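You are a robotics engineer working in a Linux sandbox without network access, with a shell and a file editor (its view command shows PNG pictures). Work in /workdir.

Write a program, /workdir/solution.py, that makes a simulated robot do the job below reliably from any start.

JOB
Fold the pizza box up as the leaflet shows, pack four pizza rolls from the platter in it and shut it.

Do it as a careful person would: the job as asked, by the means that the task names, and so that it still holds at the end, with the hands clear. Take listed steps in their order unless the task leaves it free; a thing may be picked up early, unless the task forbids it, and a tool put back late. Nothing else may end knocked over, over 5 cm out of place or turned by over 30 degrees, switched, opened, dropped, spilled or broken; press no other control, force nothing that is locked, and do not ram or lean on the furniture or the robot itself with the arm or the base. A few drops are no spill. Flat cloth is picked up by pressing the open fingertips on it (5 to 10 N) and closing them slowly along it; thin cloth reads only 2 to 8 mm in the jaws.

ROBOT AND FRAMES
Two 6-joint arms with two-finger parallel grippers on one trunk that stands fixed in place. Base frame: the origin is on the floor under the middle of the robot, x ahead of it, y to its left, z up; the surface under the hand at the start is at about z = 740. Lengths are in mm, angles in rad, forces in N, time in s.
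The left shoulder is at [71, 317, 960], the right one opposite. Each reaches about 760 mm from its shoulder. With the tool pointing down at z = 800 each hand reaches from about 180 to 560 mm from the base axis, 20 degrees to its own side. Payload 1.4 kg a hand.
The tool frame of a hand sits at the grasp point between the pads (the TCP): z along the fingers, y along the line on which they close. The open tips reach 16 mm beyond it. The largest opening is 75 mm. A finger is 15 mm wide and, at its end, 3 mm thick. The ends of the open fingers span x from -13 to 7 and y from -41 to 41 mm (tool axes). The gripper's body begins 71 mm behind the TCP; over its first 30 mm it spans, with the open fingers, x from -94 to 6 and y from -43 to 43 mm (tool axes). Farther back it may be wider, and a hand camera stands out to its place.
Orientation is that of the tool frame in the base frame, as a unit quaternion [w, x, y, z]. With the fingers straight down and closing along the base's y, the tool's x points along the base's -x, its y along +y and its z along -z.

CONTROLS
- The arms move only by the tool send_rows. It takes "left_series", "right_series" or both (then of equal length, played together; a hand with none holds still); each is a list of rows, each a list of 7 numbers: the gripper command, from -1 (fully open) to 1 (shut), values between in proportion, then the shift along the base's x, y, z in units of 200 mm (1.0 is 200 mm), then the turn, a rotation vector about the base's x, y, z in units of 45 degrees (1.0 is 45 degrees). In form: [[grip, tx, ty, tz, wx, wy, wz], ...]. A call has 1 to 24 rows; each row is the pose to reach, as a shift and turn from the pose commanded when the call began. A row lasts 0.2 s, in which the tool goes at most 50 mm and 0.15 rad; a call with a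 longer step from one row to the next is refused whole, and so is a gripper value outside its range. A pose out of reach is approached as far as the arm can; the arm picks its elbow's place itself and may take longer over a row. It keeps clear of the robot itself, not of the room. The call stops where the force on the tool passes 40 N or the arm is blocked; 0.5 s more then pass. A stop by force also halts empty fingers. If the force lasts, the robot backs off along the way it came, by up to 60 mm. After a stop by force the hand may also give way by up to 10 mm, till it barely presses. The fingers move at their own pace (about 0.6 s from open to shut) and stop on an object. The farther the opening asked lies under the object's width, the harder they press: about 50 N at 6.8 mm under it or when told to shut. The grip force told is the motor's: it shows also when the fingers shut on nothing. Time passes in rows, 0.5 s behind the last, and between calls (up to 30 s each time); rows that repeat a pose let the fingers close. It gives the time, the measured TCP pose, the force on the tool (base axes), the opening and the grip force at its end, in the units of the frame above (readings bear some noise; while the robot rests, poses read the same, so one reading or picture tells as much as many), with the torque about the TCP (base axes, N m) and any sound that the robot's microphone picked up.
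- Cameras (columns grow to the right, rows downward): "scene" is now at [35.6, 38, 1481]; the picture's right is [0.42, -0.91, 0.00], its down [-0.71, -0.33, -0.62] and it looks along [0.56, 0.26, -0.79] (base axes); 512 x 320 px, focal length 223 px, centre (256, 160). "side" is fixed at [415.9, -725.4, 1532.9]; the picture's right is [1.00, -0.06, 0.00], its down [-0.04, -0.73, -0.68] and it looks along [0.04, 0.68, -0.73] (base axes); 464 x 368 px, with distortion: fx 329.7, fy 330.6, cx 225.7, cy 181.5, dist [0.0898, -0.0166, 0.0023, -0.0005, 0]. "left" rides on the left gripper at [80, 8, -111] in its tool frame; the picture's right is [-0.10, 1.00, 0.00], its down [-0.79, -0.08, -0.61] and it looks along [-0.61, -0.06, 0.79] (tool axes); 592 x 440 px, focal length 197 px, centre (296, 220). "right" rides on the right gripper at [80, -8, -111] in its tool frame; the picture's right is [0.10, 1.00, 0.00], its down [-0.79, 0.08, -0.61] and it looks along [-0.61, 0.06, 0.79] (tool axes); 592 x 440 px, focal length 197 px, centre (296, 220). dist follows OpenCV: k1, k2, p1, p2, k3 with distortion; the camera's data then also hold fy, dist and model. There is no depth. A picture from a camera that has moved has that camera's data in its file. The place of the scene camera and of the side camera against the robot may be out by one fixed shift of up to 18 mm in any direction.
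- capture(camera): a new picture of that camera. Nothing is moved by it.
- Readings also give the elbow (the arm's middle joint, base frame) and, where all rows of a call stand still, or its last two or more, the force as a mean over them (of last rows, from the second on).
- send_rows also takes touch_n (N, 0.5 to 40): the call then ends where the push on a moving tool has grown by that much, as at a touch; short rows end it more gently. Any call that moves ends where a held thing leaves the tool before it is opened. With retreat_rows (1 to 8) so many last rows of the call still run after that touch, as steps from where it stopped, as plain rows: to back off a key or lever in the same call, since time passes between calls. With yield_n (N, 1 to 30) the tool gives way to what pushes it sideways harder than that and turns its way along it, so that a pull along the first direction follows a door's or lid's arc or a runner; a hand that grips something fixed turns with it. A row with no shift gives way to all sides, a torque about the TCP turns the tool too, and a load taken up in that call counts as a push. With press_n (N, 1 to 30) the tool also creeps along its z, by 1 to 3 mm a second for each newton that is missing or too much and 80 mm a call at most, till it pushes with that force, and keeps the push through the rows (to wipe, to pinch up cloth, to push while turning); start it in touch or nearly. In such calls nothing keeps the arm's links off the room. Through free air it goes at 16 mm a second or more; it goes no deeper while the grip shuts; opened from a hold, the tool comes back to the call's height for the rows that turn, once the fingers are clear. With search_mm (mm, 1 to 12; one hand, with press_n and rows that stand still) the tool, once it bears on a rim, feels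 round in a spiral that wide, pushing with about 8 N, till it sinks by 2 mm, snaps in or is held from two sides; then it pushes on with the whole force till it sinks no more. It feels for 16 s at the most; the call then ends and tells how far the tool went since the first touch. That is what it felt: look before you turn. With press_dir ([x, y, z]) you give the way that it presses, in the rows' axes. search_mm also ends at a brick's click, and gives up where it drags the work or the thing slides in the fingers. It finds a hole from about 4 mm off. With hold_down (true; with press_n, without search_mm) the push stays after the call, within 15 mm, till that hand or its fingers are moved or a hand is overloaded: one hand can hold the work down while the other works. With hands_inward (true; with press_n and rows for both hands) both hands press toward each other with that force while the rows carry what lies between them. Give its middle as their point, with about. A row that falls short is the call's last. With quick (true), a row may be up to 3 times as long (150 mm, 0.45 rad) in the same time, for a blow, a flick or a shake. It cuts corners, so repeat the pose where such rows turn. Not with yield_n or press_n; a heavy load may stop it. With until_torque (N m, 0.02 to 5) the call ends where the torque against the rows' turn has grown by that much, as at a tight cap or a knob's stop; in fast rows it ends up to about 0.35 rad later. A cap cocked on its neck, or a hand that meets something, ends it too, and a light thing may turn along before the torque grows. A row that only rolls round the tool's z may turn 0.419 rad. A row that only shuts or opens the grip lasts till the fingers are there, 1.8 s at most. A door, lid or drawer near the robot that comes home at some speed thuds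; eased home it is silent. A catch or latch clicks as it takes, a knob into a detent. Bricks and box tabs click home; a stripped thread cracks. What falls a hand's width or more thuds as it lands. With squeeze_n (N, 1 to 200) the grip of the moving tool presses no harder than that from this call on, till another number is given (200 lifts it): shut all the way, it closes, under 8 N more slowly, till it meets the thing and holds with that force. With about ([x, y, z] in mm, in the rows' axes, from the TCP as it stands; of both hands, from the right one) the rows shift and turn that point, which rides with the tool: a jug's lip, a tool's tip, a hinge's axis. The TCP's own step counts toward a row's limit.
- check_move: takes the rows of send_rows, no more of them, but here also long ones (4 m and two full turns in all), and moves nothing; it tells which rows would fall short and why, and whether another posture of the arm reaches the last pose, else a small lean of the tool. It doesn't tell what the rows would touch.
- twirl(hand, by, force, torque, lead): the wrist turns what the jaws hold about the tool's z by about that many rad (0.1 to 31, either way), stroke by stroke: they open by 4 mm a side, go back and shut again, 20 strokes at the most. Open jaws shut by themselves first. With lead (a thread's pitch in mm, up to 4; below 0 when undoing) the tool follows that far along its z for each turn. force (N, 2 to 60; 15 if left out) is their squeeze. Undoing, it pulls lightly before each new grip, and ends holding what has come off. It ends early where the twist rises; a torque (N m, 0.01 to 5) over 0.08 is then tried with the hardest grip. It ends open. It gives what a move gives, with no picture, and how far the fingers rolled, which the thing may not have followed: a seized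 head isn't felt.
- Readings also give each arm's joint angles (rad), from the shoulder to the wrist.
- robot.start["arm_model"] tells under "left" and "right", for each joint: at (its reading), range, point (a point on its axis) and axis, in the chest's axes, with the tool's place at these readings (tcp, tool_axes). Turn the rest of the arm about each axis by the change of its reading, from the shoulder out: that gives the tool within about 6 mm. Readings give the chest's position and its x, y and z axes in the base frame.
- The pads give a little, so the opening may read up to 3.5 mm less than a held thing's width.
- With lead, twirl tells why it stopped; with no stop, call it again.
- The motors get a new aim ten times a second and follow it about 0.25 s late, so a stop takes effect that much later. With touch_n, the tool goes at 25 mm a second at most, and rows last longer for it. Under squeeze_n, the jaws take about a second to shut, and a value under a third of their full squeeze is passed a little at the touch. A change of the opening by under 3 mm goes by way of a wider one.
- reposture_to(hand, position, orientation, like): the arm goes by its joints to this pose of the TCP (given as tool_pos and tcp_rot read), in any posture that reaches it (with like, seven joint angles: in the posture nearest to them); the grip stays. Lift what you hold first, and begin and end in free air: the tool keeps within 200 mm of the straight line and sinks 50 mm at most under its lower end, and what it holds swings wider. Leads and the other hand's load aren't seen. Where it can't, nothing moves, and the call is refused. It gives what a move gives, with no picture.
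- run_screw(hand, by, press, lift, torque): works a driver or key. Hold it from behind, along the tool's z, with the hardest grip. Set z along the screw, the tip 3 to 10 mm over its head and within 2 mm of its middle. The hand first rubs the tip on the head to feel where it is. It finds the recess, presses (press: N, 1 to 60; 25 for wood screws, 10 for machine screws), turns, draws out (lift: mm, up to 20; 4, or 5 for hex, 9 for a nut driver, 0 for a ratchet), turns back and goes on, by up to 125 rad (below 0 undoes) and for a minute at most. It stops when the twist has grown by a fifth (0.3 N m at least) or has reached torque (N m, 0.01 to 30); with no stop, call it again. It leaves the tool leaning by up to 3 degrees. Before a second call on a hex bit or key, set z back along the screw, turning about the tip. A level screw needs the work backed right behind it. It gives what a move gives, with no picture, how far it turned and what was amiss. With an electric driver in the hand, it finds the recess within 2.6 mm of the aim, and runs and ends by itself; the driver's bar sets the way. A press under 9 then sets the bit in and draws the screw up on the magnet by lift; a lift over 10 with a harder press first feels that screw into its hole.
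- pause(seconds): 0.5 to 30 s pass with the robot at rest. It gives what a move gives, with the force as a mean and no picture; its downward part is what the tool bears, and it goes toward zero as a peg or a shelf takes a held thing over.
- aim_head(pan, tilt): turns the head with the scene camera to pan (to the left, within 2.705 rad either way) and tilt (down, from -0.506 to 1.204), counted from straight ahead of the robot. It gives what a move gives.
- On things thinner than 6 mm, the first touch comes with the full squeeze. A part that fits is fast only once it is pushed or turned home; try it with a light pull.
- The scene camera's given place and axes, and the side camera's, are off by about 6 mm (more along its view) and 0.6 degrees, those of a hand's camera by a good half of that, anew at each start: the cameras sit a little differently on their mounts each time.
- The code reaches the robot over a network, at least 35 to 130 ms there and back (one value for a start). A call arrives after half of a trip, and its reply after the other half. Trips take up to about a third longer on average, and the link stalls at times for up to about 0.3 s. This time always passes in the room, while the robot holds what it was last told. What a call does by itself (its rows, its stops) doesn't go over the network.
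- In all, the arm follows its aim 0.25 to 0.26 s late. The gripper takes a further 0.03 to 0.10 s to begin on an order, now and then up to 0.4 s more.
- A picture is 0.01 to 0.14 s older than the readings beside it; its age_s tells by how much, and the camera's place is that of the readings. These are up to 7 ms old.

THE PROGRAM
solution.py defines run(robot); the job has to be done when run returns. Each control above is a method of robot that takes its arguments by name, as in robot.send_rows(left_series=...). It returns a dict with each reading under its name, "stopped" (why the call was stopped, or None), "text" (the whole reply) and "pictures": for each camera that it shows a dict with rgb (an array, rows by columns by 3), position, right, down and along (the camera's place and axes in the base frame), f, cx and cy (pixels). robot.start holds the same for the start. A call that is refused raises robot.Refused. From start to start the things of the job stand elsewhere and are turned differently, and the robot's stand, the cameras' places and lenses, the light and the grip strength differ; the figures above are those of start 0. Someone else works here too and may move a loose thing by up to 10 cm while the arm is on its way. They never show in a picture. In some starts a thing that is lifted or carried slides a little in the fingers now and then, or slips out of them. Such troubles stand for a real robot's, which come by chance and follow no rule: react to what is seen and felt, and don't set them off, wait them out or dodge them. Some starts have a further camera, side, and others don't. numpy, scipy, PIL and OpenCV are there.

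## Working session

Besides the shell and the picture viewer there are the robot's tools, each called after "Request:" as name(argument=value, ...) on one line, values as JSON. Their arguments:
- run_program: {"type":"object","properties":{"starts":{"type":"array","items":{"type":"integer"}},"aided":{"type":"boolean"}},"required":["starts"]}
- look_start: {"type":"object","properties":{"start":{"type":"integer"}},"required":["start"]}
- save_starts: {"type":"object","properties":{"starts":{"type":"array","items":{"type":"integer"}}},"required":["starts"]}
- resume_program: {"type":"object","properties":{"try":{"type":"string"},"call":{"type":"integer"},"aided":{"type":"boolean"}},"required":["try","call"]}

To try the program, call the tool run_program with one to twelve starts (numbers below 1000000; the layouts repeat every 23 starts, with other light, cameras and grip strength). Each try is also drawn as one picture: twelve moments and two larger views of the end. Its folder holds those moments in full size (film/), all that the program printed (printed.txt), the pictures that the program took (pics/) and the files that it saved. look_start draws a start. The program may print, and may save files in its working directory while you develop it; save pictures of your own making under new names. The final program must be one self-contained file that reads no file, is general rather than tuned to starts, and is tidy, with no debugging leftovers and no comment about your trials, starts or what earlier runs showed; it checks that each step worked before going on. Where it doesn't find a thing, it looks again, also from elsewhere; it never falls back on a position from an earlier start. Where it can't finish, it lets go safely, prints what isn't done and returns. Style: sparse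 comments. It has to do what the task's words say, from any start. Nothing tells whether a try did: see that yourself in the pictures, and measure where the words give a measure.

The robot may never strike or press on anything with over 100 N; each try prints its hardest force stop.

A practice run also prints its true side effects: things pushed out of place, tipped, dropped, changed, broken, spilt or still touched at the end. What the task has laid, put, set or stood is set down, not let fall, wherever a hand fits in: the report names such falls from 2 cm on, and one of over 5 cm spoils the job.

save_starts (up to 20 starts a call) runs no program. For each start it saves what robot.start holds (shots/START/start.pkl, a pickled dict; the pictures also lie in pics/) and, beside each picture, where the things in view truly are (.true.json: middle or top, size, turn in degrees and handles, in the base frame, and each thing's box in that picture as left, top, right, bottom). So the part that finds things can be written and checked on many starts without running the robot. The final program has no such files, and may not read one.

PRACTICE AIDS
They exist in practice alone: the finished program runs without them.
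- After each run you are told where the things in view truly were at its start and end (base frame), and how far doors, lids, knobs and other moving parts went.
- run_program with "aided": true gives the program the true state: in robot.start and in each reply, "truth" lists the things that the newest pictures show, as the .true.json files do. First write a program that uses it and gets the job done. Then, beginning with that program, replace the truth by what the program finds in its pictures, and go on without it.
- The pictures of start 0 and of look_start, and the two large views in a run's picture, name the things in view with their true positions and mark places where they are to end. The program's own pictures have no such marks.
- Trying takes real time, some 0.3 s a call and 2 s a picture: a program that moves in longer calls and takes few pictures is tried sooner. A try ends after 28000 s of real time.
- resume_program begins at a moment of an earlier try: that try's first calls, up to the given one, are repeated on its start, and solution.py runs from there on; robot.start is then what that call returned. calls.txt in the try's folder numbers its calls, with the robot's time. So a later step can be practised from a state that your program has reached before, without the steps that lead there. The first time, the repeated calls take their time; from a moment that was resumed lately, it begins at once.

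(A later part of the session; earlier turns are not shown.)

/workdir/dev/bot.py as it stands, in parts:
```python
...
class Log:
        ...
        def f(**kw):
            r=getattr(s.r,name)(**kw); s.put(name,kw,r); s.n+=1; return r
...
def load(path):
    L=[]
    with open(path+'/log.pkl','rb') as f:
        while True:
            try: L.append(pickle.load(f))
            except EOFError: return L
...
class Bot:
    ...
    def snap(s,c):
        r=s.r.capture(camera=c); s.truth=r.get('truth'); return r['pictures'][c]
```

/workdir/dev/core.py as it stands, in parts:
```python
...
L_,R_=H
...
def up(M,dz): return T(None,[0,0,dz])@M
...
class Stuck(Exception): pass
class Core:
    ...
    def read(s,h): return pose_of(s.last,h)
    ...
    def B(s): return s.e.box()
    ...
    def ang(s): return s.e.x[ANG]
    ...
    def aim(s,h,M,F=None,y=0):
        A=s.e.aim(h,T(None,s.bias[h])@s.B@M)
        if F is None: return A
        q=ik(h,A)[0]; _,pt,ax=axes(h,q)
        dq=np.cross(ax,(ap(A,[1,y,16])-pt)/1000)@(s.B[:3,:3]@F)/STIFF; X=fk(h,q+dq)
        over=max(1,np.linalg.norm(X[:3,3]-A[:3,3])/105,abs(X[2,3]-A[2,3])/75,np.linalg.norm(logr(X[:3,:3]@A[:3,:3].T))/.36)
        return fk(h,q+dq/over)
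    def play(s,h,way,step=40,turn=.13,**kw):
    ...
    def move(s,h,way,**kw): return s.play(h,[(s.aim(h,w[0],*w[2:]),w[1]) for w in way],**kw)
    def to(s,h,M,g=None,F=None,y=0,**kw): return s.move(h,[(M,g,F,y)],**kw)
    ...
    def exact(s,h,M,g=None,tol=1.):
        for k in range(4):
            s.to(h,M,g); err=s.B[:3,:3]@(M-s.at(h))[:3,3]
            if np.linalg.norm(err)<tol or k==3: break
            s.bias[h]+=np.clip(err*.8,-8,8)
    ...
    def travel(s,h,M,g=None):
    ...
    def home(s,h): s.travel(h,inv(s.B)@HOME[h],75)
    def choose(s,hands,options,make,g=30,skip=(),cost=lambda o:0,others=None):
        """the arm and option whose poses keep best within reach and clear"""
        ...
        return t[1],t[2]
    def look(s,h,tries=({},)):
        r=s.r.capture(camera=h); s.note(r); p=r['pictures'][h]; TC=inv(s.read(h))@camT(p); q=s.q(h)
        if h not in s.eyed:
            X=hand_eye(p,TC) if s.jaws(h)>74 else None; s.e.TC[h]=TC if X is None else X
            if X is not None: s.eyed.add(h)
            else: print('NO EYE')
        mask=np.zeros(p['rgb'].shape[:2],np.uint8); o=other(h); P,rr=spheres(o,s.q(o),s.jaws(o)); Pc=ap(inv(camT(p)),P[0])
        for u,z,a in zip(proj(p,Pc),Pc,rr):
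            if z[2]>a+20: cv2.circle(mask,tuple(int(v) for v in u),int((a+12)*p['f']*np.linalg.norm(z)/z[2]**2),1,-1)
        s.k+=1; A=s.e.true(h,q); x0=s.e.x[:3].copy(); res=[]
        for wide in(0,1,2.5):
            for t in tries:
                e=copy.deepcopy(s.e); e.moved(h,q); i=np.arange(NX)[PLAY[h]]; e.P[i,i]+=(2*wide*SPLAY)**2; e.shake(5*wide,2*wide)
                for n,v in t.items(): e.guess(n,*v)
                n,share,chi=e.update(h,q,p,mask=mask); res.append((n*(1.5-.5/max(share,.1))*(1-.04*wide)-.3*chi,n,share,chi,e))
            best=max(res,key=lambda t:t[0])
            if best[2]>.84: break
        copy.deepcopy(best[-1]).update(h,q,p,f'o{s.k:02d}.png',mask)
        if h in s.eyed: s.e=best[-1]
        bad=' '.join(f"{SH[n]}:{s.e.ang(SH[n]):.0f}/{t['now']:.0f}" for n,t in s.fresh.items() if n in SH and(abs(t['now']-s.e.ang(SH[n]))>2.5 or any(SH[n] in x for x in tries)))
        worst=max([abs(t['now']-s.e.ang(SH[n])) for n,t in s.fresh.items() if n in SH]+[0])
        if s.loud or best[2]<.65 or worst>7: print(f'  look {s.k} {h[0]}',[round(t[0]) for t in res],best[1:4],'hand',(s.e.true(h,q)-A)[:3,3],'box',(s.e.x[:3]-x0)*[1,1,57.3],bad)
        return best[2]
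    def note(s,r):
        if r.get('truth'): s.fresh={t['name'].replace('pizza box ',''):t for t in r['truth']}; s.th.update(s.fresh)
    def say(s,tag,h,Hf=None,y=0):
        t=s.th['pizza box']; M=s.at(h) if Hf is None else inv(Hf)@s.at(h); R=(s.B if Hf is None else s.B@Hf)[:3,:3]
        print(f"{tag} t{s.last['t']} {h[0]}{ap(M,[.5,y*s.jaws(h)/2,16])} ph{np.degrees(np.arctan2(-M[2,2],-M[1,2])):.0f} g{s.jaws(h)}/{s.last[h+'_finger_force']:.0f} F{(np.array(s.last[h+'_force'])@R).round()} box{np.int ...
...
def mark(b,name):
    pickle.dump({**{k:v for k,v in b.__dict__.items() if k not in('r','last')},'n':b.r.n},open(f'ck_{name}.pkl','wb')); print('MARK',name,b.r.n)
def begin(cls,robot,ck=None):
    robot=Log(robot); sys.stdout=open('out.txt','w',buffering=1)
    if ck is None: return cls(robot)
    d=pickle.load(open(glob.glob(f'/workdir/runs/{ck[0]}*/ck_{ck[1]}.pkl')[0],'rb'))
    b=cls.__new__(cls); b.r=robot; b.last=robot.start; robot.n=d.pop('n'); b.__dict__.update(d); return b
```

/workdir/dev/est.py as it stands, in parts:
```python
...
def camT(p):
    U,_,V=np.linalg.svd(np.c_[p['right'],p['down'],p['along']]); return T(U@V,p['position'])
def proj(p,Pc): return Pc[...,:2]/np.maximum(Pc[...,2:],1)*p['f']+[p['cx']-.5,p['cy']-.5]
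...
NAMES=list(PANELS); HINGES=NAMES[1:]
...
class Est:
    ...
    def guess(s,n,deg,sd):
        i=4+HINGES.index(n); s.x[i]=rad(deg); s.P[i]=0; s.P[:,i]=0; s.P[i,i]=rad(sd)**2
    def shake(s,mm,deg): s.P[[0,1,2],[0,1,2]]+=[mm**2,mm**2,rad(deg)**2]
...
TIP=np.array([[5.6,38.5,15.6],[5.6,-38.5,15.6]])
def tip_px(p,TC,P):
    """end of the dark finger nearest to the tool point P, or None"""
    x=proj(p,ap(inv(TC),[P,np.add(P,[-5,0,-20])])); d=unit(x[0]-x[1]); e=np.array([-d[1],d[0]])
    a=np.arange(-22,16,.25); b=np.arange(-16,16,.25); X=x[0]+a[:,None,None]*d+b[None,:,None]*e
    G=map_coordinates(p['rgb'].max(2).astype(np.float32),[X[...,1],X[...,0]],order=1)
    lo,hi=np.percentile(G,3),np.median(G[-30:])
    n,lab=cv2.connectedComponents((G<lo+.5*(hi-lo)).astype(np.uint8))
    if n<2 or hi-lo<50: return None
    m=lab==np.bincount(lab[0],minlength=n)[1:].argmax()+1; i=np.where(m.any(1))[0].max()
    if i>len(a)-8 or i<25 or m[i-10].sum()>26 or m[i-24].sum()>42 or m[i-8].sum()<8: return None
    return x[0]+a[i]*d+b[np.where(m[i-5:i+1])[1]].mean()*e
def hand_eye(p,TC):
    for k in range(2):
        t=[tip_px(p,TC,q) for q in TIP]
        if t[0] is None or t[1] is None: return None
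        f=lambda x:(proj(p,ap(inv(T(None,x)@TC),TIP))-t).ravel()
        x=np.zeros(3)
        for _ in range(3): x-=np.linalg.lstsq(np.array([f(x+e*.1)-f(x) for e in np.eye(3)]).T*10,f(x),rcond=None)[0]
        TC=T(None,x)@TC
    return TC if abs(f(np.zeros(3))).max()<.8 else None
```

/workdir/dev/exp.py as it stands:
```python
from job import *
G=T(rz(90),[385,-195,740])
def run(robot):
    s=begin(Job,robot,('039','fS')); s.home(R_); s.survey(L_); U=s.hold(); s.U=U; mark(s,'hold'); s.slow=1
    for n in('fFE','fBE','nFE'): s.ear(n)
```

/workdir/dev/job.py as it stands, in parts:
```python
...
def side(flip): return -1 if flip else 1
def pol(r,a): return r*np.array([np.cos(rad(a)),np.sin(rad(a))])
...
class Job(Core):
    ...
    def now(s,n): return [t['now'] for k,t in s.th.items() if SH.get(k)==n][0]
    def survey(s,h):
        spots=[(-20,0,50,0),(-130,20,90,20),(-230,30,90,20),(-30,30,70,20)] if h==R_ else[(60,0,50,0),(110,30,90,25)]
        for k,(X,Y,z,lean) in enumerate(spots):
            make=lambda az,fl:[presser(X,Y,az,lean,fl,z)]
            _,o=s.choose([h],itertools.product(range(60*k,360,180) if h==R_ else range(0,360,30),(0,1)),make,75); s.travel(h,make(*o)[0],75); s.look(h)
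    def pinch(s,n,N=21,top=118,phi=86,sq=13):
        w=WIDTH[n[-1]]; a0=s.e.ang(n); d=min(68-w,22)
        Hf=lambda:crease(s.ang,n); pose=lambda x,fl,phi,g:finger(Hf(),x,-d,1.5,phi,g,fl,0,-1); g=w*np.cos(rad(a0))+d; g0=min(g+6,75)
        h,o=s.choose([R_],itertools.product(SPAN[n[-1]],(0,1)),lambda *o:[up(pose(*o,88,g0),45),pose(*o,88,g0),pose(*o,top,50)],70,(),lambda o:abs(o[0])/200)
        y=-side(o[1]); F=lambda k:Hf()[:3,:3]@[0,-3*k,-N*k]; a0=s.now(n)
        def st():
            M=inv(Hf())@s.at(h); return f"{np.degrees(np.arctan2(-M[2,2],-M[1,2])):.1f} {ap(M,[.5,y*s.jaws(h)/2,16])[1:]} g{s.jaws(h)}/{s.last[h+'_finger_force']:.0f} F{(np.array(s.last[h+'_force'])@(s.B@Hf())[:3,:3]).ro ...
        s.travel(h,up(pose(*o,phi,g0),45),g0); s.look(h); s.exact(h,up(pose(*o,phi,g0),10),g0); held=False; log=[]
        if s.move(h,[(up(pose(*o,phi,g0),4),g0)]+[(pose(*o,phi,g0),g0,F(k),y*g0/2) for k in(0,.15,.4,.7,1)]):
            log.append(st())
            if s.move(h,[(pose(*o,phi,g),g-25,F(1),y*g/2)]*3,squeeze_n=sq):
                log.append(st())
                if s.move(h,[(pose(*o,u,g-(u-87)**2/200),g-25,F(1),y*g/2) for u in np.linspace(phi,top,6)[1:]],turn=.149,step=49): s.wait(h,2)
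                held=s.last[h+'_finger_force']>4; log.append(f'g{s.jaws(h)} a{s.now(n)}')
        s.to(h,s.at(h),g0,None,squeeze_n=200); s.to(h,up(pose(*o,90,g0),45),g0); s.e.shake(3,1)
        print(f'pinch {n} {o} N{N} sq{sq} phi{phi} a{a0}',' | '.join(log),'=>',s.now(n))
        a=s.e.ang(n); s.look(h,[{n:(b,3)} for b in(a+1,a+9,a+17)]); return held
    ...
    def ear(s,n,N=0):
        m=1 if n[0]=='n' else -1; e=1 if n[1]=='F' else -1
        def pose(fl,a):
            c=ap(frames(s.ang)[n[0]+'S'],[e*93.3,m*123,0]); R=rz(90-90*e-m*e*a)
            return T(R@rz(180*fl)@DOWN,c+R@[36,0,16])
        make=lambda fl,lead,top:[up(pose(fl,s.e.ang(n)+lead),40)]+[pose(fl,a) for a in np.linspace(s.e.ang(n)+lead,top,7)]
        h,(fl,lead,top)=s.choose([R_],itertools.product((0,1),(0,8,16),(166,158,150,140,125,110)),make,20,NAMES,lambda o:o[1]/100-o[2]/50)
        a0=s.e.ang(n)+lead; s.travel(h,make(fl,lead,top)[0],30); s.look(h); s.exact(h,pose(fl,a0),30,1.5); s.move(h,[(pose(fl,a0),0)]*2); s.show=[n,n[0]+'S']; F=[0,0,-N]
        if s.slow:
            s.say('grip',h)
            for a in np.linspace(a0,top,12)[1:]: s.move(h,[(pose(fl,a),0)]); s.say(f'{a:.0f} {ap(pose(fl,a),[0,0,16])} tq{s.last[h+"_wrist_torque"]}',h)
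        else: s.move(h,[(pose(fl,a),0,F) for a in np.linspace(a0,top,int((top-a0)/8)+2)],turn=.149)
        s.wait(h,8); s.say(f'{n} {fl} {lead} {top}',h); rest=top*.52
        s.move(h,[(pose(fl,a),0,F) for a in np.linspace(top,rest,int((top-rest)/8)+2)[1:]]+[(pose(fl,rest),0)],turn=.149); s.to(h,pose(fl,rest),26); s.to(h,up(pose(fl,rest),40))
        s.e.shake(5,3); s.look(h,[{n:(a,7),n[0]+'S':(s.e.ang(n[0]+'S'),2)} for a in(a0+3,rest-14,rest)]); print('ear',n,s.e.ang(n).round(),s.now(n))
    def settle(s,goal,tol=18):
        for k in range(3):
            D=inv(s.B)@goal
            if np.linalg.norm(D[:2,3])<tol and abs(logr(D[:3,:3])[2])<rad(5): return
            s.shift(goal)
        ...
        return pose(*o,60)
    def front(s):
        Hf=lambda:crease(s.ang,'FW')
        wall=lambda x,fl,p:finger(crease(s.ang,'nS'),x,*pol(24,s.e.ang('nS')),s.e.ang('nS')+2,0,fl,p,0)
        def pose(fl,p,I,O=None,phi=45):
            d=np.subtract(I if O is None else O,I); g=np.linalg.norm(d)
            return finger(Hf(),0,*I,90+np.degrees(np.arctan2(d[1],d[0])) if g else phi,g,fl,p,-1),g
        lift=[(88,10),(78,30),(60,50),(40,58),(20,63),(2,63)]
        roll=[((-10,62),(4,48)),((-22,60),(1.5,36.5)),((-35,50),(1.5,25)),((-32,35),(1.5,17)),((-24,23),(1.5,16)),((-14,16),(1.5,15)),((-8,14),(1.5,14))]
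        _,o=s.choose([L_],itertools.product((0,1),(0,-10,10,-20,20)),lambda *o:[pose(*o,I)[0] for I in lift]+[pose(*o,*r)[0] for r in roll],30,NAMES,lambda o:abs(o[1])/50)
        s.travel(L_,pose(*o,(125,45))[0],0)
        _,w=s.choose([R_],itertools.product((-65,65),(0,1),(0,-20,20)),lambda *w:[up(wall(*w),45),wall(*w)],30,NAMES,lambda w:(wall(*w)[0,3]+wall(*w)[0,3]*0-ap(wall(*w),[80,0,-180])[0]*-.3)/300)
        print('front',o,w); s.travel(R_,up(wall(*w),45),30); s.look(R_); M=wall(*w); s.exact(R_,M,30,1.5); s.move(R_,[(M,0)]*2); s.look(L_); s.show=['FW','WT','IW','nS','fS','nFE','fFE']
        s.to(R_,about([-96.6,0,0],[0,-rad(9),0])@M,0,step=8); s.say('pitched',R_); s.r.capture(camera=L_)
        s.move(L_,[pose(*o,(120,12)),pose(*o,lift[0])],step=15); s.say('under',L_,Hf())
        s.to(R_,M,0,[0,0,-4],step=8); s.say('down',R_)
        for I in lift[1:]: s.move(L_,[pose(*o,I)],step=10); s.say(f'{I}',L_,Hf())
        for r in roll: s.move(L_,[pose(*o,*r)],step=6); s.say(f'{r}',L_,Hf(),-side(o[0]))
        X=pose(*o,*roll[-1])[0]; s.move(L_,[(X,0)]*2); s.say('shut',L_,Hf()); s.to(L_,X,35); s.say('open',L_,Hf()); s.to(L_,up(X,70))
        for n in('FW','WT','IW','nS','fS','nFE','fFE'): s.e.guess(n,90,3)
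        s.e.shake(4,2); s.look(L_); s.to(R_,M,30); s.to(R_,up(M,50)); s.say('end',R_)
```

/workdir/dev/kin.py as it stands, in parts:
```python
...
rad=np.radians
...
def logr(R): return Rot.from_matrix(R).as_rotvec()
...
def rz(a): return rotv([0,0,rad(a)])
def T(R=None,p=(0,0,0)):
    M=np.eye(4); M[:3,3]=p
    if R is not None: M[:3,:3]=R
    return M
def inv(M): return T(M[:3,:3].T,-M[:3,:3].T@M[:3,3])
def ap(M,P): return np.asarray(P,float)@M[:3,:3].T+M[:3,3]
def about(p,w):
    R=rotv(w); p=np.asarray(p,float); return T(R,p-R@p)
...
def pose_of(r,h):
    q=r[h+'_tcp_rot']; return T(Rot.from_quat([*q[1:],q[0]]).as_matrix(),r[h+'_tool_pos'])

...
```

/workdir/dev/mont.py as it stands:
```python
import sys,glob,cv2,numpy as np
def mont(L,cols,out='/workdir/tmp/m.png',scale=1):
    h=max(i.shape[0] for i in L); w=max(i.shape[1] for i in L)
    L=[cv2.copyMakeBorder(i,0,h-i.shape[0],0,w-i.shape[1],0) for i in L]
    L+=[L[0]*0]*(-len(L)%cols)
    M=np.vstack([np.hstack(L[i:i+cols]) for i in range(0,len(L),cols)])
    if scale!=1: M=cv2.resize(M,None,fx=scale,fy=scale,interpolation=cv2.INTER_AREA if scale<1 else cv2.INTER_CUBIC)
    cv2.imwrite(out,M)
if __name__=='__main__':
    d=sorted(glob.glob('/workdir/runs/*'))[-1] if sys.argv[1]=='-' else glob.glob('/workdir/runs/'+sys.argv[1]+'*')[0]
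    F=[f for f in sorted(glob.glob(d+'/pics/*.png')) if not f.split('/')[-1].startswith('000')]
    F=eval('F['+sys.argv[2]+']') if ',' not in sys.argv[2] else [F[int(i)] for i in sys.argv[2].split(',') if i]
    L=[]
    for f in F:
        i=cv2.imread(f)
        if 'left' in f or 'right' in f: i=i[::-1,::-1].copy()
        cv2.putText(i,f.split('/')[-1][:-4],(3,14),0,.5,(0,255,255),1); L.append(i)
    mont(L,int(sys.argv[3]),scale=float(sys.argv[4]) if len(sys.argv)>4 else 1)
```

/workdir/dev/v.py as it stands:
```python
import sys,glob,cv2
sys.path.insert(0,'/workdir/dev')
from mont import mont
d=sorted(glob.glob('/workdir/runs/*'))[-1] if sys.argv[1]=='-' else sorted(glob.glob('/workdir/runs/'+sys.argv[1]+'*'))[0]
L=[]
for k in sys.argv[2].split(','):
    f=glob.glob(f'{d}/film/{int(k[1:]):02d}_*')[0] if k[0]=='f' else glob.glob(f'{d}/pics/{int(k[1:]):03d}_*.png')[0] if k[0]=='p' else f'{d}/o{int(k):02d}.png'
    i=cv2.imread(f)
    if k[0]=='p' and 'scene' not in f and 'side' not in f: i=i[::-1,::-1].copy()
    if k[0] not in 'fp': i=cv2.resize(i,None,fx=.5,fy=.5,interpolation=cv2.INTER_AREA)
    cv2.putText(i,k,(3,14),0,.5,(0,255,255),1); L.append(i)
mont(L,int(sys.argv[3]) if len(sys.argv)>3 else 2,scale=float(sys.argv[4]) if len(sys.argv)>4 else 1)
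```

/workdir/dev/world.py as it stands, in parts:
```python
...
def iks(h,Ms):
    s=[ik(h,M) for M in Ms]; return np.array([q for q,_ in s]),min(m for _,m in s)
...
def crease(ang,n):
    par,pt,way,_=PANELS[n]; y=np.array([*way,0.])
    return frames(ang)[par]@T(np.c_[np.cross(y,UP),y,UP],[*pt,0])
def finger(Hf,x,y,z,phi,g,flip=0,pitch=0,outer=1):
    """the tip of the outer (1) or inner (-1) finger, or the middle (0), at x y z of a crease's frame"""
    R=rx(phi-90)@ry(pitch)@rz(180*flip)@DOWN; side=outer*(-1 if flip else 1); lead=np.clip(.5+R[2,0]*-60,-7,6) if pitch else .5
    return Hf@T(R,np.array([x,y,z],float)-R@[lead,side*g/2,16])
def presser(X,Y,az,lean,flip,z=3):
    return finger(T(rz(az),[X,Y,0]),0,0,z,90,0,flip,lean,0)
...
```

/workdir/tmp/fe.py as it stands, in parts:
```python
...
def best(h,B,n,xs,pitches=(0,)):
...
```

```bash
cd /workdir; dev/o
```

```text
  choose -5.12 left (150, 1) -0.02 0
NO EYE
NO EYE
NO EYE
hold t151.8 l[184.7   1.2   2.6] ph90 g0.0/35 F[1. 3. 8.] box[ 380 -194  741],2,0 fS=82
MARK hold 108
grip t162.7 r[126.3 -82.2  30.5] ph91 g2.2/52 F[ 1. -2. -1.] box[ 381 -195  742],2,0 fFE=16 fS=89
30 [124.6 -78.4  32.6] tq[-0.02, 0.1, -0.02] t163.7 r[123.6 -74.1  31.2] ph90 g2.2/52 F[ 4. -8. -0.] box[ 381 -195  742],2,0 fFE=30 fS=90
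43 [119.5 -71.5  32.6] tq[-0.04, 0.07, -0.08] t164.7 r[117.9 -66.9  31.1] ph90 g2.2/52 F[ 2. -3. -0.] box[ 381 -195  742],2,0 fFE=44 fS=90
57 [112.9 -66.   32.6] tq[0.04, 0.07, -0.05] t165.7 r[111.  -61.   30.9] ph91 g2.2/52 F[-2.  4.  0.] box[ 381 -195  742],2,0 fFE=57 fS=89
71 [105.3 -62.3  32.6] tq[-0.03, 0.09, -0.07] t166.7 r[104.4 -57.4  31.6] ph90 g2.2/52 F[ 4. -7. -0.] box[ 381 -195  742],2,0 fFE=70 fS=90
84 [ 96.9 -60.4  32.6] tq[-0.08, 0.16, -0.06] t167.7 r[ 96.  -55.3  31.6] ph91 g2.2/52 F[ 3. -4. -1.] box[ 381 -195  742],2,0 fFE=84 fS=89
98 [ 88.4 -60.5  32.6] tq[0.09, 0.17, -0.07] t168.8 r[ 87.3 -55.1  31.6] ph91 g2.2/52 F[ 3. -6.  0.] box[ 381 -195  742],2,0 fFE=98 fS=89
111 [ 80.1 -62.7  32.6] tq[-0.15, 0.16, -0.08] t169.8 r[ 79.1 -57.4  31.6] ph90 g2.2/52 F[ 4. -8. -1.] box[ 381 -195  742],2,0 fFE=112 fS=89
125 [ 72.6 -66.8  32.6] tq[-0.06, 0.0, -0.04] t170.8 r[ 70.3 -61.6  31. ] ph91 g2.2/52 F[-1.  3.  0.] box[ 381 -195  742],2,0 fFE=125 fS=90
139 [ 66.2 -72.5  32.6] tq[-0.09, 0.0, -0.03] t171.7 r[ 63.4 -67.4  31. ] ph91 g2.2/52 F[-1.  3. -0.] box[ 381 -195  742],2,1 fFE=139 fS=89
152 [ 61.4 -79.5  32.6] tq[-0.32, -0.07, -0.62] t172.7 r[ 61.9 -76.5  31.6] ph90 g2.2/52 F[ 1.  4. -0.] box[ 390 -196  743],5,1 fFE=145 fS=90
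166 [ 58.4 -87.5  32.6] tq[-0.21, -0.05, -0.77] t173.7 r[ 67.7 -92.5  33.3] ph88 g2.2/52 F[ 5. -4. -1.] box[ 422 -198  744],16,2 fFE=146 fS=93
fFE 1 16 166 t175.9 r[ 67.9 -92.6  33.1] ph88 g2.2/52 F[ 3. -0. -0.] box[ 422 -198  744],16,2 fFE=147 fS=93
ear fFE 74.0 76.9
grip t190.2 r[-129.1  -95.    33.3] ph90 g1.9/52 F[-1.  2.  1.] box[ 416 -200  742],14,0 fS=89
15 [-128.1  -86.3   32.6] tq[-0.07, -0.05, 0.08] t191.4 r[-127.6  -85.4   33.3] ph91 g1.9/52 F[ 2.  7. -0.] box[ 416 -200  742],14,0 fBE=15 fS=89
30 [-124.4  -77.6   32.6] tq[0.01, -0.11, 0.1] t192.6 r[-123.7  -76.7   33.6] ph90 g1.9/52 F[2. 9. 2.] box[ 416 -200  742],14,0 fBE=30 fS=90
45 [-118.6  -70.1   32.6] tq[0.09, 0.09, 0.08] t193.7 r[-118.7  -69.2   33.9] ph90 g1.9/52 F[-0. -1.  1.] box[ 416 -200  742],14,0 fBE=45 fS=90
60 [-111.1  -64.4   32.6] tq[0.04, 0.11, 0.09] t194.9 r[-110.9  -63.3   33.9] ph90 g1.9/52 F[ 0. -6.  0.] box[ 416 -200  742],14,0 fBE=60 fS=90
75 [-102.3  -60.9   32.6] tq[0.04, 0.04, 0.06] t196.1 r[-102.7  -59.3   33.7] ph90 g1.9/52 F[ 0. -3.  1.] box[ 416 -200  741],14,0 fBE=75 fS=90
91 [-93.  -59.7  32.6] tq[0.12, 0.11, 0.07] t197.3 r[-92.  -58.5  33.9] ph90 g1.9/52 F[-2. -5.  0.] box[ 416 -200  742],14,0 fBE=90 fS=90
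106 [-83.6 -61.   32.6] tq[0.11, 0.05, 0.04] t198.5 r[-84.  -59.5  34. ] ph90 g1.9/52 F[-1. -5.  1.] box[ 416 -200  742],14,0 fBE=106 fS=90
121 [-74.9 -64.8  32.6] tq[0.11, -0.08, 0.05] t199.7 r[-75.1 -63.4  33.5] ph90 g1.9/52 F[2. 6. 1.] box[ 416 -199  741],14,0 fBE=121 fS=90
136 [-67.5 -70.6  32.6] tq[0.1, 0.03, 0.07] t200.9 r[-66.5 -69.5  33.7] ph90 g1.9/52 F[0. 1. 1.] box[ 416 -199  741],14,0 fBE=136 fS=90
151 [-61.8 -78.2  32.6] tq[0.12, -0.06, 0.05] t202.1 r[-62.1 -77.2  33.8] ph91 g1.9/52 F[-2. -2.  1.] box[ 417 -199  741],14,0 fBE=151 fS=90
166 [-58.4 -87.   32.6] tq[0.34, 0.07, 0.83] t203.3 r[-58.3 -74.5  34.6] ph92 g2.2/52 F[-2.  8.  2.] box[ 411 -198  742],12,0 fBE=156 fS=88
fBE 1 0 166 t205.4 r[-58.4 -74.8  34.8] ph92 g2.2/52 F[-2.  2.  2.] box[ 411 -198  742],12,0 fBE=156 fS=88
ear fBE 88.0 85.3
grip t220.2 r[128.8  93.8  31.7] ph90 g2.2/52 F[ 1. -2. -0.] box[ 408 -199  742],12,0 nS=90
15 [128.1  86.7  32.6] tq[0.1, 0.09, 0.16] t221.3 r[128.3  84.9  33.7] ph90 g2.2/52 F[-0. -0.  1.] box[ 408 -199  743],12,0 nFE=13 nS=90
30 [124.4  78.   32.6] tq[0.1, -0.06, 0.07] t222.5 r[124.   76.4  33.4] ph90 g2.2/52 F[-2.  5.  0.] box[ 408 -199  743],12,0 nFE=28 nS=90
45 [118.6  70.5  32.6] tq[0.14, 0.06, 0.12] t223.8 r[119.3  68.5  33.7] ph90 g2.2/52 F[ 2. -5. -2.] box[ 408 -199  743],12,0 nFE=44 nS=90
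60 [111.1  64.8  32.6] tq[0.03, -0.03, 0.07] t225.0 r[111.2  62.4  33.8] ph90 g2.2/52 F[-0.  3. -1.] box[ 408 -199  743],12,1 nFE=59 nS=90
75 [102.3  61.2  32.6] tq[-0.01, 0.07, 0.05] t226.2 r[102.6  58.7  32.8] ph89 g2.2/52 F[ 2. -7. -2.] box[ 408 -199  742],12,0 nFE=74 nS=90
91 [93.  60.1 32.6] tq[0.04, 0.01, 0.08] t227.4 r[93.1 57.4 32.7] ph89 g2.2/52 F[ 1. -2. -2.] box[ 408 -199  742],12,0 nFE=89 nS=90
106 [83.6 61.4 32.6] tq[0.06, -0.01, 0.05] t228.6 r[83.7 59.  32.6] ph89 g2.2/52 F[ 2. -3. -1.] box[ 408 -199  742],12,0 nFE=104 nS=90
121 [74.9 65.1 32.6] tq[0.05, 0.01, 0.03] t229.8 r[74.9 62.7 32.6] ph90 g2.2/52 F[ 1. -3. -2.] box[ 408 -199  742],12,0 nFE=119 nS=90
136 [67.5 71.  32.6] tq[0.04, -0.03, 0.04] t230.9 r[67.2 68.5 32.3] ph90 g2.2/52 F[ 1. -3. -1.] box[ 408 -199  742],12,0 nFE=134 nS=90
151 [61.8 78.6 32.6] tq[0.06, -0.05, 0.02] t232.1 r[61.7 76.1 32. ] ph90 g2.2/52 F[ 1. -2. -1.] box[ 408 -199  742],12,0 nFE=149 nS=90
166 [58.4 87.4 32.6] tq[0.04, 0.0, 0.06] t233.3 r[58.1 85.3 32.3] ph90 g2.2/52 F[ 0. -2. -3.] box[ 408 -199  743],12,0 nFE=164 nS=90
nFE 0 0 166 t235.6 r[58.2 85.4 32.2] ph90 g2.2/52 F[ 1. -2. -1.] box[ 408 -199  743],12,0 nFE=164 nS=90
ear nFE 83.0 86.1
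```

```bash
cd /workdir; ls runs/042_start58/ runs/042_start58/pics | head -60; python3 dev/v.py 042 21,22,23 3 .8
```

```text
runs/042_start58/:
calls.txt
ck_hold.pkl
film
film.png
log.pkl
o21.png
o22.png
o23.png
o24.png
o25.png
o26.png
o27.png
o28.png
o29.png
out.txt
pics
printed.txt
solution.py

runs/042_start58/pics:
122_right.json
122_right.png
126_left.json
126_left.png
128_left.json
128_left.png
130_left.json
130_left.png
135_right.json
135_right.png
159_right.json
159_right.png
161_right.json
161_right.png
182_right.json
182_right.png
184_right.json
184_right.png
207_right.json
207_right.png
```

View /workdir/tmp/m.png

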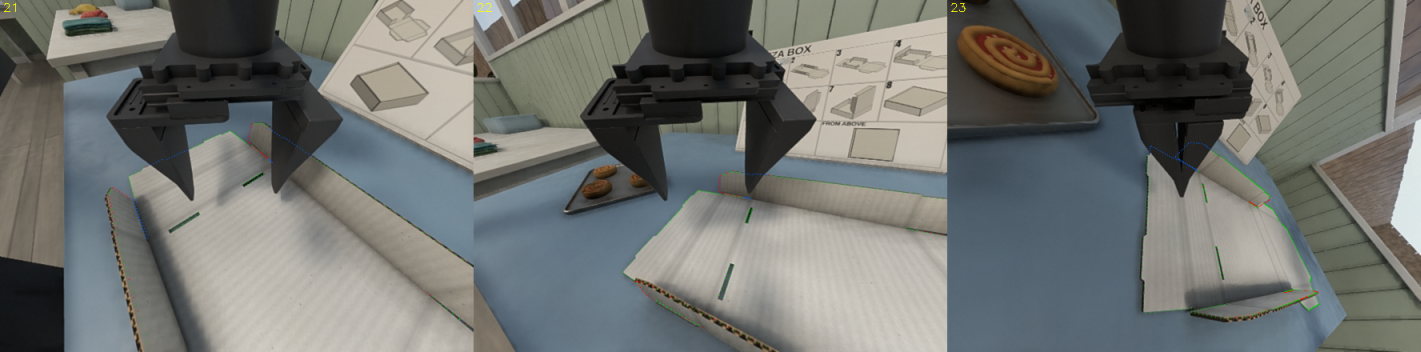

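```bash
cd /workdir; cat > tmp/he.py <<'E'
import sys,glob; sys.path.insert(0,'dev')
from core import *
import est
ims=[]
for run in sys.argv[1:]:
  L=load(glob.glob('runs/'+run+'*')[0])
  for n,kw,r in L:
    if n!='capture' or kw['camera'] not in H: continue
    h=kw['camera']
    if r[h+'_finger_gap']<74: continue
    p=r['pictures'][h]; TC=inv(pose_of(r,h))@camT(p)
    t=[tip_px(p,TC,q) for q in TIP]; x=proj(p,ap(inv(TC),TIP)); X=hand_eye(p,TC)
    print(run,r['t'],h,r[h+'_finger_gap'],[None if a is None else (a-b).round(1) for a,b in zip(t,x)],None if X is None else (X[:3,3]-TC[:3,3]))
    im=p['rgb'][...,::-1].copy(); c=x.mean(0).astype(int); im=cv2.resize(im[c[1]-40:c[1]+60,c[0]-80:c[0]+80],None,fx=3,fy=3,interpolation=cv2.INTER_CUBIC)
    for a in x: cv2.circle(im,tuple(int(v) for v in (a-c+[80,40]+.5)*3),2,(0,0,255),-1)
    ims.append(im)
from mont import mont
mont(ims[:6],3)
E
python3 tmp/he.py 042 039
```

```text
Traceback (most recent call last):
  File "/workdir/tmp/he.py", line 10, in <module>
    if r[h+'_finger_gap']<74: continue
       ~^^^^^^^^^^^^^^^^^
KeyError: 'left_finger_gap'
```

View /workdir/tmp/m.png

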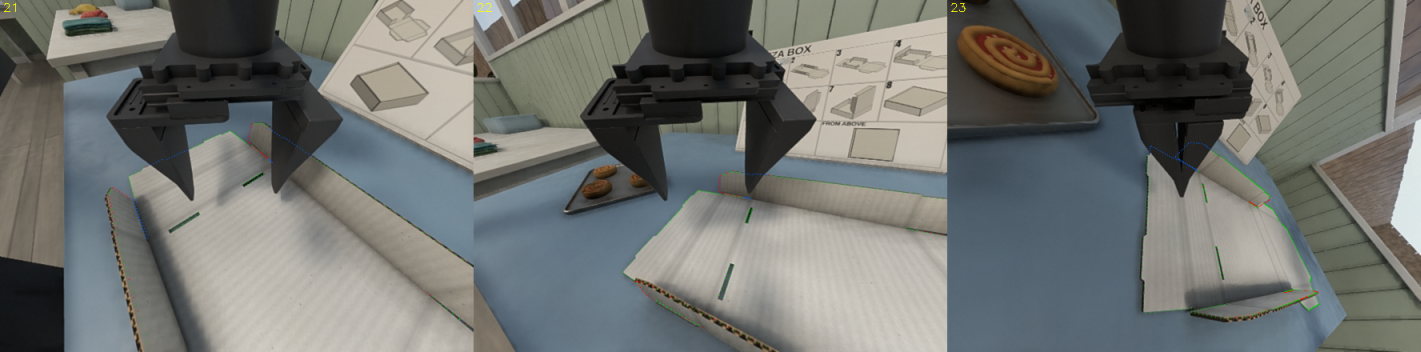

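```bash
cd /workdir; sed -i "s/  for n,kw,r in L:/  for n,kw,r in L:\n    if 'left_finger_gap' in r: last=r\n    r={**last,**r}/" tmp/he.py; python3 tmp/he.py 042 039
```

```text
042 142.4 left 75.1 [array([ 3.6, -3.3]), None] None
042 145.2 left 75.1 [array([ 2.5, -3.3]), array([ 2. , -3.2])] None
039 3.4 right 75.1 [array([-1.4, -0.3]), array([-0.1,  0.2])] [ 1.1  0.5 -1.8]
039 6.5 right 75.1 [array([-2.8,  0.3]), array([-0.9,  0.5])] [ 1.7  1.3 -2.1]
039 10.9 right 75.1 [array([-4.7,  0.4]), array([-3.3,  0.2])] [ 1.6  2.8 -1.6]
039 14.0 right 75.1 [array([-5.1, -0.5]), array([-4. , -0.8])] [ 0.9  3.3 -1.9]
039 15.5 right 75.1 [array([-4.4, -0.9]), array([-3.3, -1.4])] [ 0.5  2.8 -2.1]
039 26.7 right 74.4 [None, array([-2.4, -1.2])] None
039 47.8 right 75.1 [None, array([-3.5, -1.2])] None
039 64.6 right 75.1 [None, array([-3.3, -1.4])] None
039 435.4 right 74.7 [array([-1.1, -0.3]), array([ 0.2, -0.5])] [ 0.7  0.3 -1.9]
039 496.5 right 74.7 [array([-3.6,  0.4]), array([-1.2,  0.4])] [ 2.1  1.6 -2.8]
```

View /workdir/tmp/m.png

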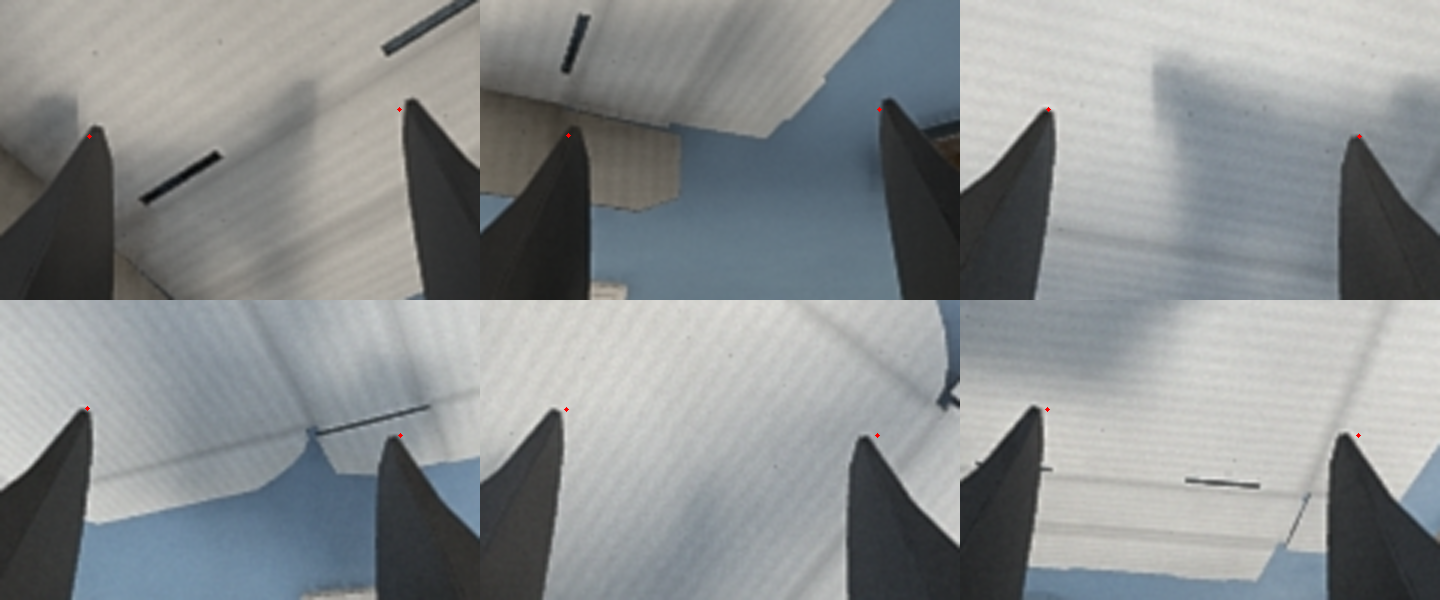

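```bash
cd /workdir; cat > tmp/he2.py <<'E'
import sys,glob; sys.path.insert(0,'dev')
from core import *
np.set_printoptions(precision=2)
for run in sys.argv[1:]:
  L=load(glob.glob('runs/'+run+'*')[0]); k=0
  for n,kw,r in L:
    if 'left_finger_gap' in r: last=r
    for h in H:
      if h not in r.get('pictures',{}): continue
      r2={**last,**r}; p=r['pictures'][h]; TC=inv(pose_of(r2,h))@camT(p)
      if n=='capture' and k==0: print(r.keys(),r['text'][:400],p.keys())
      k+=n=='capture'
      if k>22: continue
      print(n,r2['t'],h[0],r2[h+'_finger_gap'],TC[:3,3],np.degrees(logr(TC[:3,:3])),[tip_px(p,TC,q) for q in TIP] if r2[h+'_finger_gap']>74 else '',p.get('age_s'))
E
python3 tmp/he2.py 039 042 | cut -c1-400
```

```text
start 0.0 l 75.1 [  80.34    6.76 -110.11] [-28.37 -31.34  91.75] [None, array([246.96, 197.65])] 0.11
start 0.0 r 75.1 [  78.97   -7.87 -110.73] [-30.45 -27.78  81.1 ] [array([344.3 , 199.22]), array([241.88, 190.03])] 0.106
dict_keys(['stopped', 'text', 'taken', 'truth', 'pictures']) taken dict_keys(['position', 'right', 'down', 'along', 'f', 'cx', 'cy', 'age_s', 'rgb'])
capture 3.4 r 75.1 [  80.25   -6.42 -110.94] [-30.53 -27.85  80.93] [array([344.19, 198.87]), array([241.85, 190.25])] 0.101
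capture 6.5 r 75.1 [  79.54   -7.58 -110.36] [-30.67 -27.75  81.02] [array([344.27, 198.93]), array([241.87, 190.22])] 0.124
capture 10.9 r 75.1 [  79.2    -8.79 -111.23] [-30.41 -27.65  81.22] [array([344.25, 198.99]), array([241.86, 190.  ])] 0.101
capture 14.0 r 75.1 [  80.08   -9.44 -110.9 ] [-30.51 -27.61  81.25] [array([344.17, 199.18]), array([241.75, 190.36])] 0.105
capture 15.5 r 75.1 [  80.26   -9.26 -110.66] [-30.55 -27.55  81.18] [array([344.35, 199.2 ]), array([241.91, 190.09])] 0.115
capture 26.7 r 74.4 [  80.14   -8.97 -111.06] [-30.51 -27.51  81.15] [None, array([242.43, 189.97])] 0.11
capture 29.0 r 30.3 [  80.24   -9.26 -110.85] [-30.46 -27.53  81.11]  0.13
capture 45.6 r 25.2 [  80.55   -9.53 -110.65] [-30.53 -27.6   81.12]  0.101
capture 47.8 r 75.1 [  80.7    -9.37 -110.96] [-30.65 -27.6   81.07] [None, array([241.82, 190.18])] 0.102
capture 62.6 r 70.3 [  80.6    -8.86 -111.  ] [-30.62 -27.73  81.07]  0.101
capture 64.6 r 75.1 [  80.47   -8.86 -110.67] [-30.46 -27.69  81.2 ] [None, array([241.88, 190.18])] 0.102
capture 78.0 r 69.6 [  80.33   -9.65 -110.85] [-30.58 -27.57  81.14]  0.115
capture 80.3 r 29.6 [  80.55   -9.33 -110.43] [-30.55 -27.62  81.23]  0.115
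capture 86.7 r 30.0 [  80.4    -9.12 -110.81] [-30.51 -27.67  81.16]  0.114
capture 90.1 r 73.6 [  80.14   -9.04 -110.94] [-30.57 -27.71  81.19]  0.112
capture 103.0 r 73.6 [  80.65   -9.34 -111.02] [-30.51 -27.62  81.08]  0.123
capture 104.5 r 73.6 [  80.34   -9.72 -111.  ] [-30.56 -27.58  81.1 ]  0.103
capture 114.8 r 73.3 [  79.78   -9.61 -111.34] [-30.49 -27.66  81.06]  0.132
capture 117.6 r 30.3 [  80.46   -9.16 -110.78] [-30.62 -27.65  81.14]  0.12
capture 134.9 r 25.2 [  80.36   -9.47 -110.64] [-30.52 -27.59  81.14]  0.115
capture 139.5 r 30.0 [  80.68   -8.92 -110.57] [-30.47 -27.61  81.13]  0.105
capture 154.4 r 26.3 [  78.71   -8.3  -110.96] [-30.47 -27.7   81.13]  0.101
start 135.0 r 25.2 [  80.26   -9.49 -111.25] [-30.53 -27.61  81.15]  0.115
dict_keys(['stopped', 'text', 'taken', 'truth', 'pictures']) taken dict_keys(['position', 'right', 'down', 'along', 'f', 'cx', 'cy', 'age_s', 'rgb'])
capture 142.4 l 75.1 [  80.97    7.53 -110.35] [-28.42 -31.25  91.86] [array([351.38, 188.76]), None] 0.117
capture 145.2 l 75.1 [  80.87    6.77 -110.42] [-28.39 -31.25  91.74] [array([351.28, 188.68]), array([247.14, 197.46])] 0.108
capture 149.1 l 0.0 [  80.29    7.85 -109.83] [-28.29 -31.38  91.72]  0.128
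capture 157.2 r 30.7 [  79.21   -6.44 -110.77] [-30.54 -27.87  81.16]  0.109
capture 180.7 r 26.3 [  79.     -7.86 -110.74] [-30.49 -27.73  81.02]  0.107
capture 187.2 r 30.0 [  80.84   -9.15 -110.77] [-30.5  -27.69  81.09]  0.102
capture 210.2 r 25.9 [  79.02   -8.44 -110.54] [-30.44 -27.7   81.1 ]  0.106
capture 215.2 r 30.0 [  80.47   -9.04 -110.86] [-30.6  -27.61  81.17]  0.117
capture 240.4 r 26.3 [  78.76   -8.45 -110.58] [-30.44 -27.77  81.08]  0.129
```

```bash
cd /workdir; python3 - <<'E'
p='dev/est.py'; t=open(p).read()
t=t.replace("m[i-10].sum()>26 or m[i-24].sum()>42 or m[i-8].sum()<8","m[i-10].sum()>30 or m[i-24].sum()>48 or m[i-8].sum()<8")
a=t.index("def hand_eye(p,TC):")
t=t[:a]+'''def hand_eye(pics,TC):
    """the camera's place on the hand, from where it shows the open fingertips"""
    t=[[u for u in(tip_px(p,TC,q) for p in pics) if u is not None] for q in TIP]
    if not(t[0] and t[1]): return None
    t=np.array([np.median(u,0) for u in t]); f=lambda x:(proj(pics[0],ap(inv(T(None,x)@TC),TIP))-t).ravel(); x=np.zeros(3)
    for _ in range(4): x-=np.linalg.lstsq(np.array([f(x+e*.1)-f(x) for e in np.eye(3)]).T*10,f(x),rcond=None)[0]
    return T(None,x)@TC if abs(f(x)).max()<1.5 else None
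'''
open(p,'w').write(t)
p='dev/core.py'; t=open(p).read()
a=t.index("    def look(s,h,tries"); b=t.index("        mask=np.zeros(p['rgb']")
t=t[:a]+'''    def snap(s,h):
        r=s.r.capture(camera=h); s.note(r); return s.q(h),r['pictures'][h],inv(s.read(h))@camT(r['pictures'][h])
    def look(s,h,tries=({},),shot=None):
        q,p,_=shot or s.snap(h)
'''+t[b:]
t=t.replace("        if h in s.eyed: s.e=best[-1]","        s.e=best[-1]")
open(p,'w').write(t)
p='dev/job.py'; t=open(p).read()
a=t.index("    def survey(s,h):"); b=t.index("    def pinch(")
t=t[:a]+'''    def survey(s,h):
        spots=[(-20,0,50,0),(-130,20,90,20),(-230,30,90,20),(-30,30,70,20)] if h==R_ else[(100,10,60,15),(110,30,90,25),(150,0,60,35)]; shots=[]
        for k,(X,Y,z,lean) in enumerate(spots):
            make=lambda az,fl:[presser(X,Y,az,lean,fl,z)]
            _,o=s.choose([h],itertools.product(range(60*k,360,180) if h==R_ else range(20*k,360,60),(0,1)),make,75); s.travel(h,make(*o)[0],75); shots.append(s.snap(h))
        s.e.TC[h]=hand_eye([p for _,p,_ in shots],shots[0][2])
        if s.e.TC[h] is None: raise Stuck('no eye')
        for shot in shots: s.look(h,shot=shot)
'''+t[b:]
t=t.replace("c+R@[36,0,16])","c+R@[45 if fl else 37,0,16])").replace("(166,158,150,140,125,110)","(162,155,148,140,125,110)")
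a=t.index("    def front(s):")
t=t[:a]+'''    def front(s):
        Hf=lambda:crease(s.ang,'FW')
        wall=lambda x,fl,p:finger(crease(s.ang,'nS'),x,*pol(26,s.e.ang('nS')),s.e.ang('nS')+2,0,fl,p,0)
        def pose(fl,p,I,O=None,phi=45):
            d=np.subtract(I if O is None else O,I); g=np.linalg.norm(d)
            return finger(Hf(),0,*I,90+np.degrees(np.arctan2(d[1],d[0])) if g else phi,g,fl,p,-1),g
        lift=[(87,10),(86,25),(80,40),(68,55),(53,69),(35,79),(15,85),(-6,85),(-24,77)]
        roll=[((-35,64),(1.5,36)),((-39,50),(1.5,24)),((-36,35),(1.5,17)),((-27,23),(1.5,16)),((-15,16),(1.5,15)),((-8,14),(1.5,14))]
        make=lambda *o:[pose(*o,I)[0] for I in lift[::2]]+[pose(*o,*r)[0] for r in roll]+[up(pose(*o,*roll[-1])[0],60)]
        _,o=s.choose([L_],itertools.product((0,1),(0,-10,10,-20,20)),make,30,NAMES,lambda o:abs(o[1])/50)
        Q=iks(L_,[s.aim(L_,M) for M in make(*o)])[0]; s.travel(L_,pose(*o,(125,45))[0],0)
        _,w=s.choose([R_],itertools.product((-68,68),(0,1),(0,-15,15,-30,30)),lambda *w:[up(wall(*w),45),wall(*w)],30,NAMES,lambda w:abs(w[2])/200+wall(*w)[0,3]/200,Q)
        print('front',o,w); s.travel(R_,up(wall(*w),45),30); s.look(R_); M=wall(*w); s.exact(R_,M,30,1.5); s.move(R_,[(M,0)]*2); s.e.guess('nS',s.e.ang('nS'),3); s.e.shake(2,1); s.look(L_); s.show=['FW','WT','IW','nS','fS','nFE','fFE']
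        M=s.cmd[R_]; s.play(R_,[(s.B@about([-96.6,0,0],[0,-rad(8),0])@inv(s.B)@M,0)],step=8); s.say('pitched',R_)
        s.exact(L_,pose(*o,(118,12))[0],0,2); s.move(L_,[pose(*o,lift[0])],step=15); s.say('under',L_,Hf()); s.snap(L_)
        s.play(R_,[(up(M,-5),0)],step=8); s.say('down',R_)
        for I in lift[1:]: s.move(L_,[pose(*o,I)],step=10); s.say(f'{I}',L_,Hf())
        for r in roll: s.move(L_,[pose(*o,*r)],step=6); s.say(f'{r}',L_,Hf(),-side(o[0]))
        X=pose(*o,*roll[-1])[0]; s.move(L_,[(X,0)]*2); s.say('shut',L_,Hf()); s.to(L_,X,35); s.say('open',L_,Hf()); s.to(L_,up(X,60))
        for n in('FW','WT','IW','nS','fS','nFE','fFE'): s.e.guess(n,90,3)
        s.e.shake(4,2); s.look(L_); s.play(R_,[(M,30)]); s.play(R_,[(up(M,50),30)]); s.say('end',R_)
'''
open(p,'w').write(t)
open('dev/exp.py','w').write('''from job import *
G=T(rz(90),[385,-195,740])
def run(robot):
    s=begin(Job,robot,('039','fS'))
    for n in('nFE','fFE','fBE','nBE'):
        for k in range(3):
            s.ear(n)
            if s.e.ang(n)>76: break
    s.settle(G); s.home(R_); s.survey(L_); mark(s,'ears')
    s.front(); mark(s,'front')
''')
E
```

```text
(no output)
```

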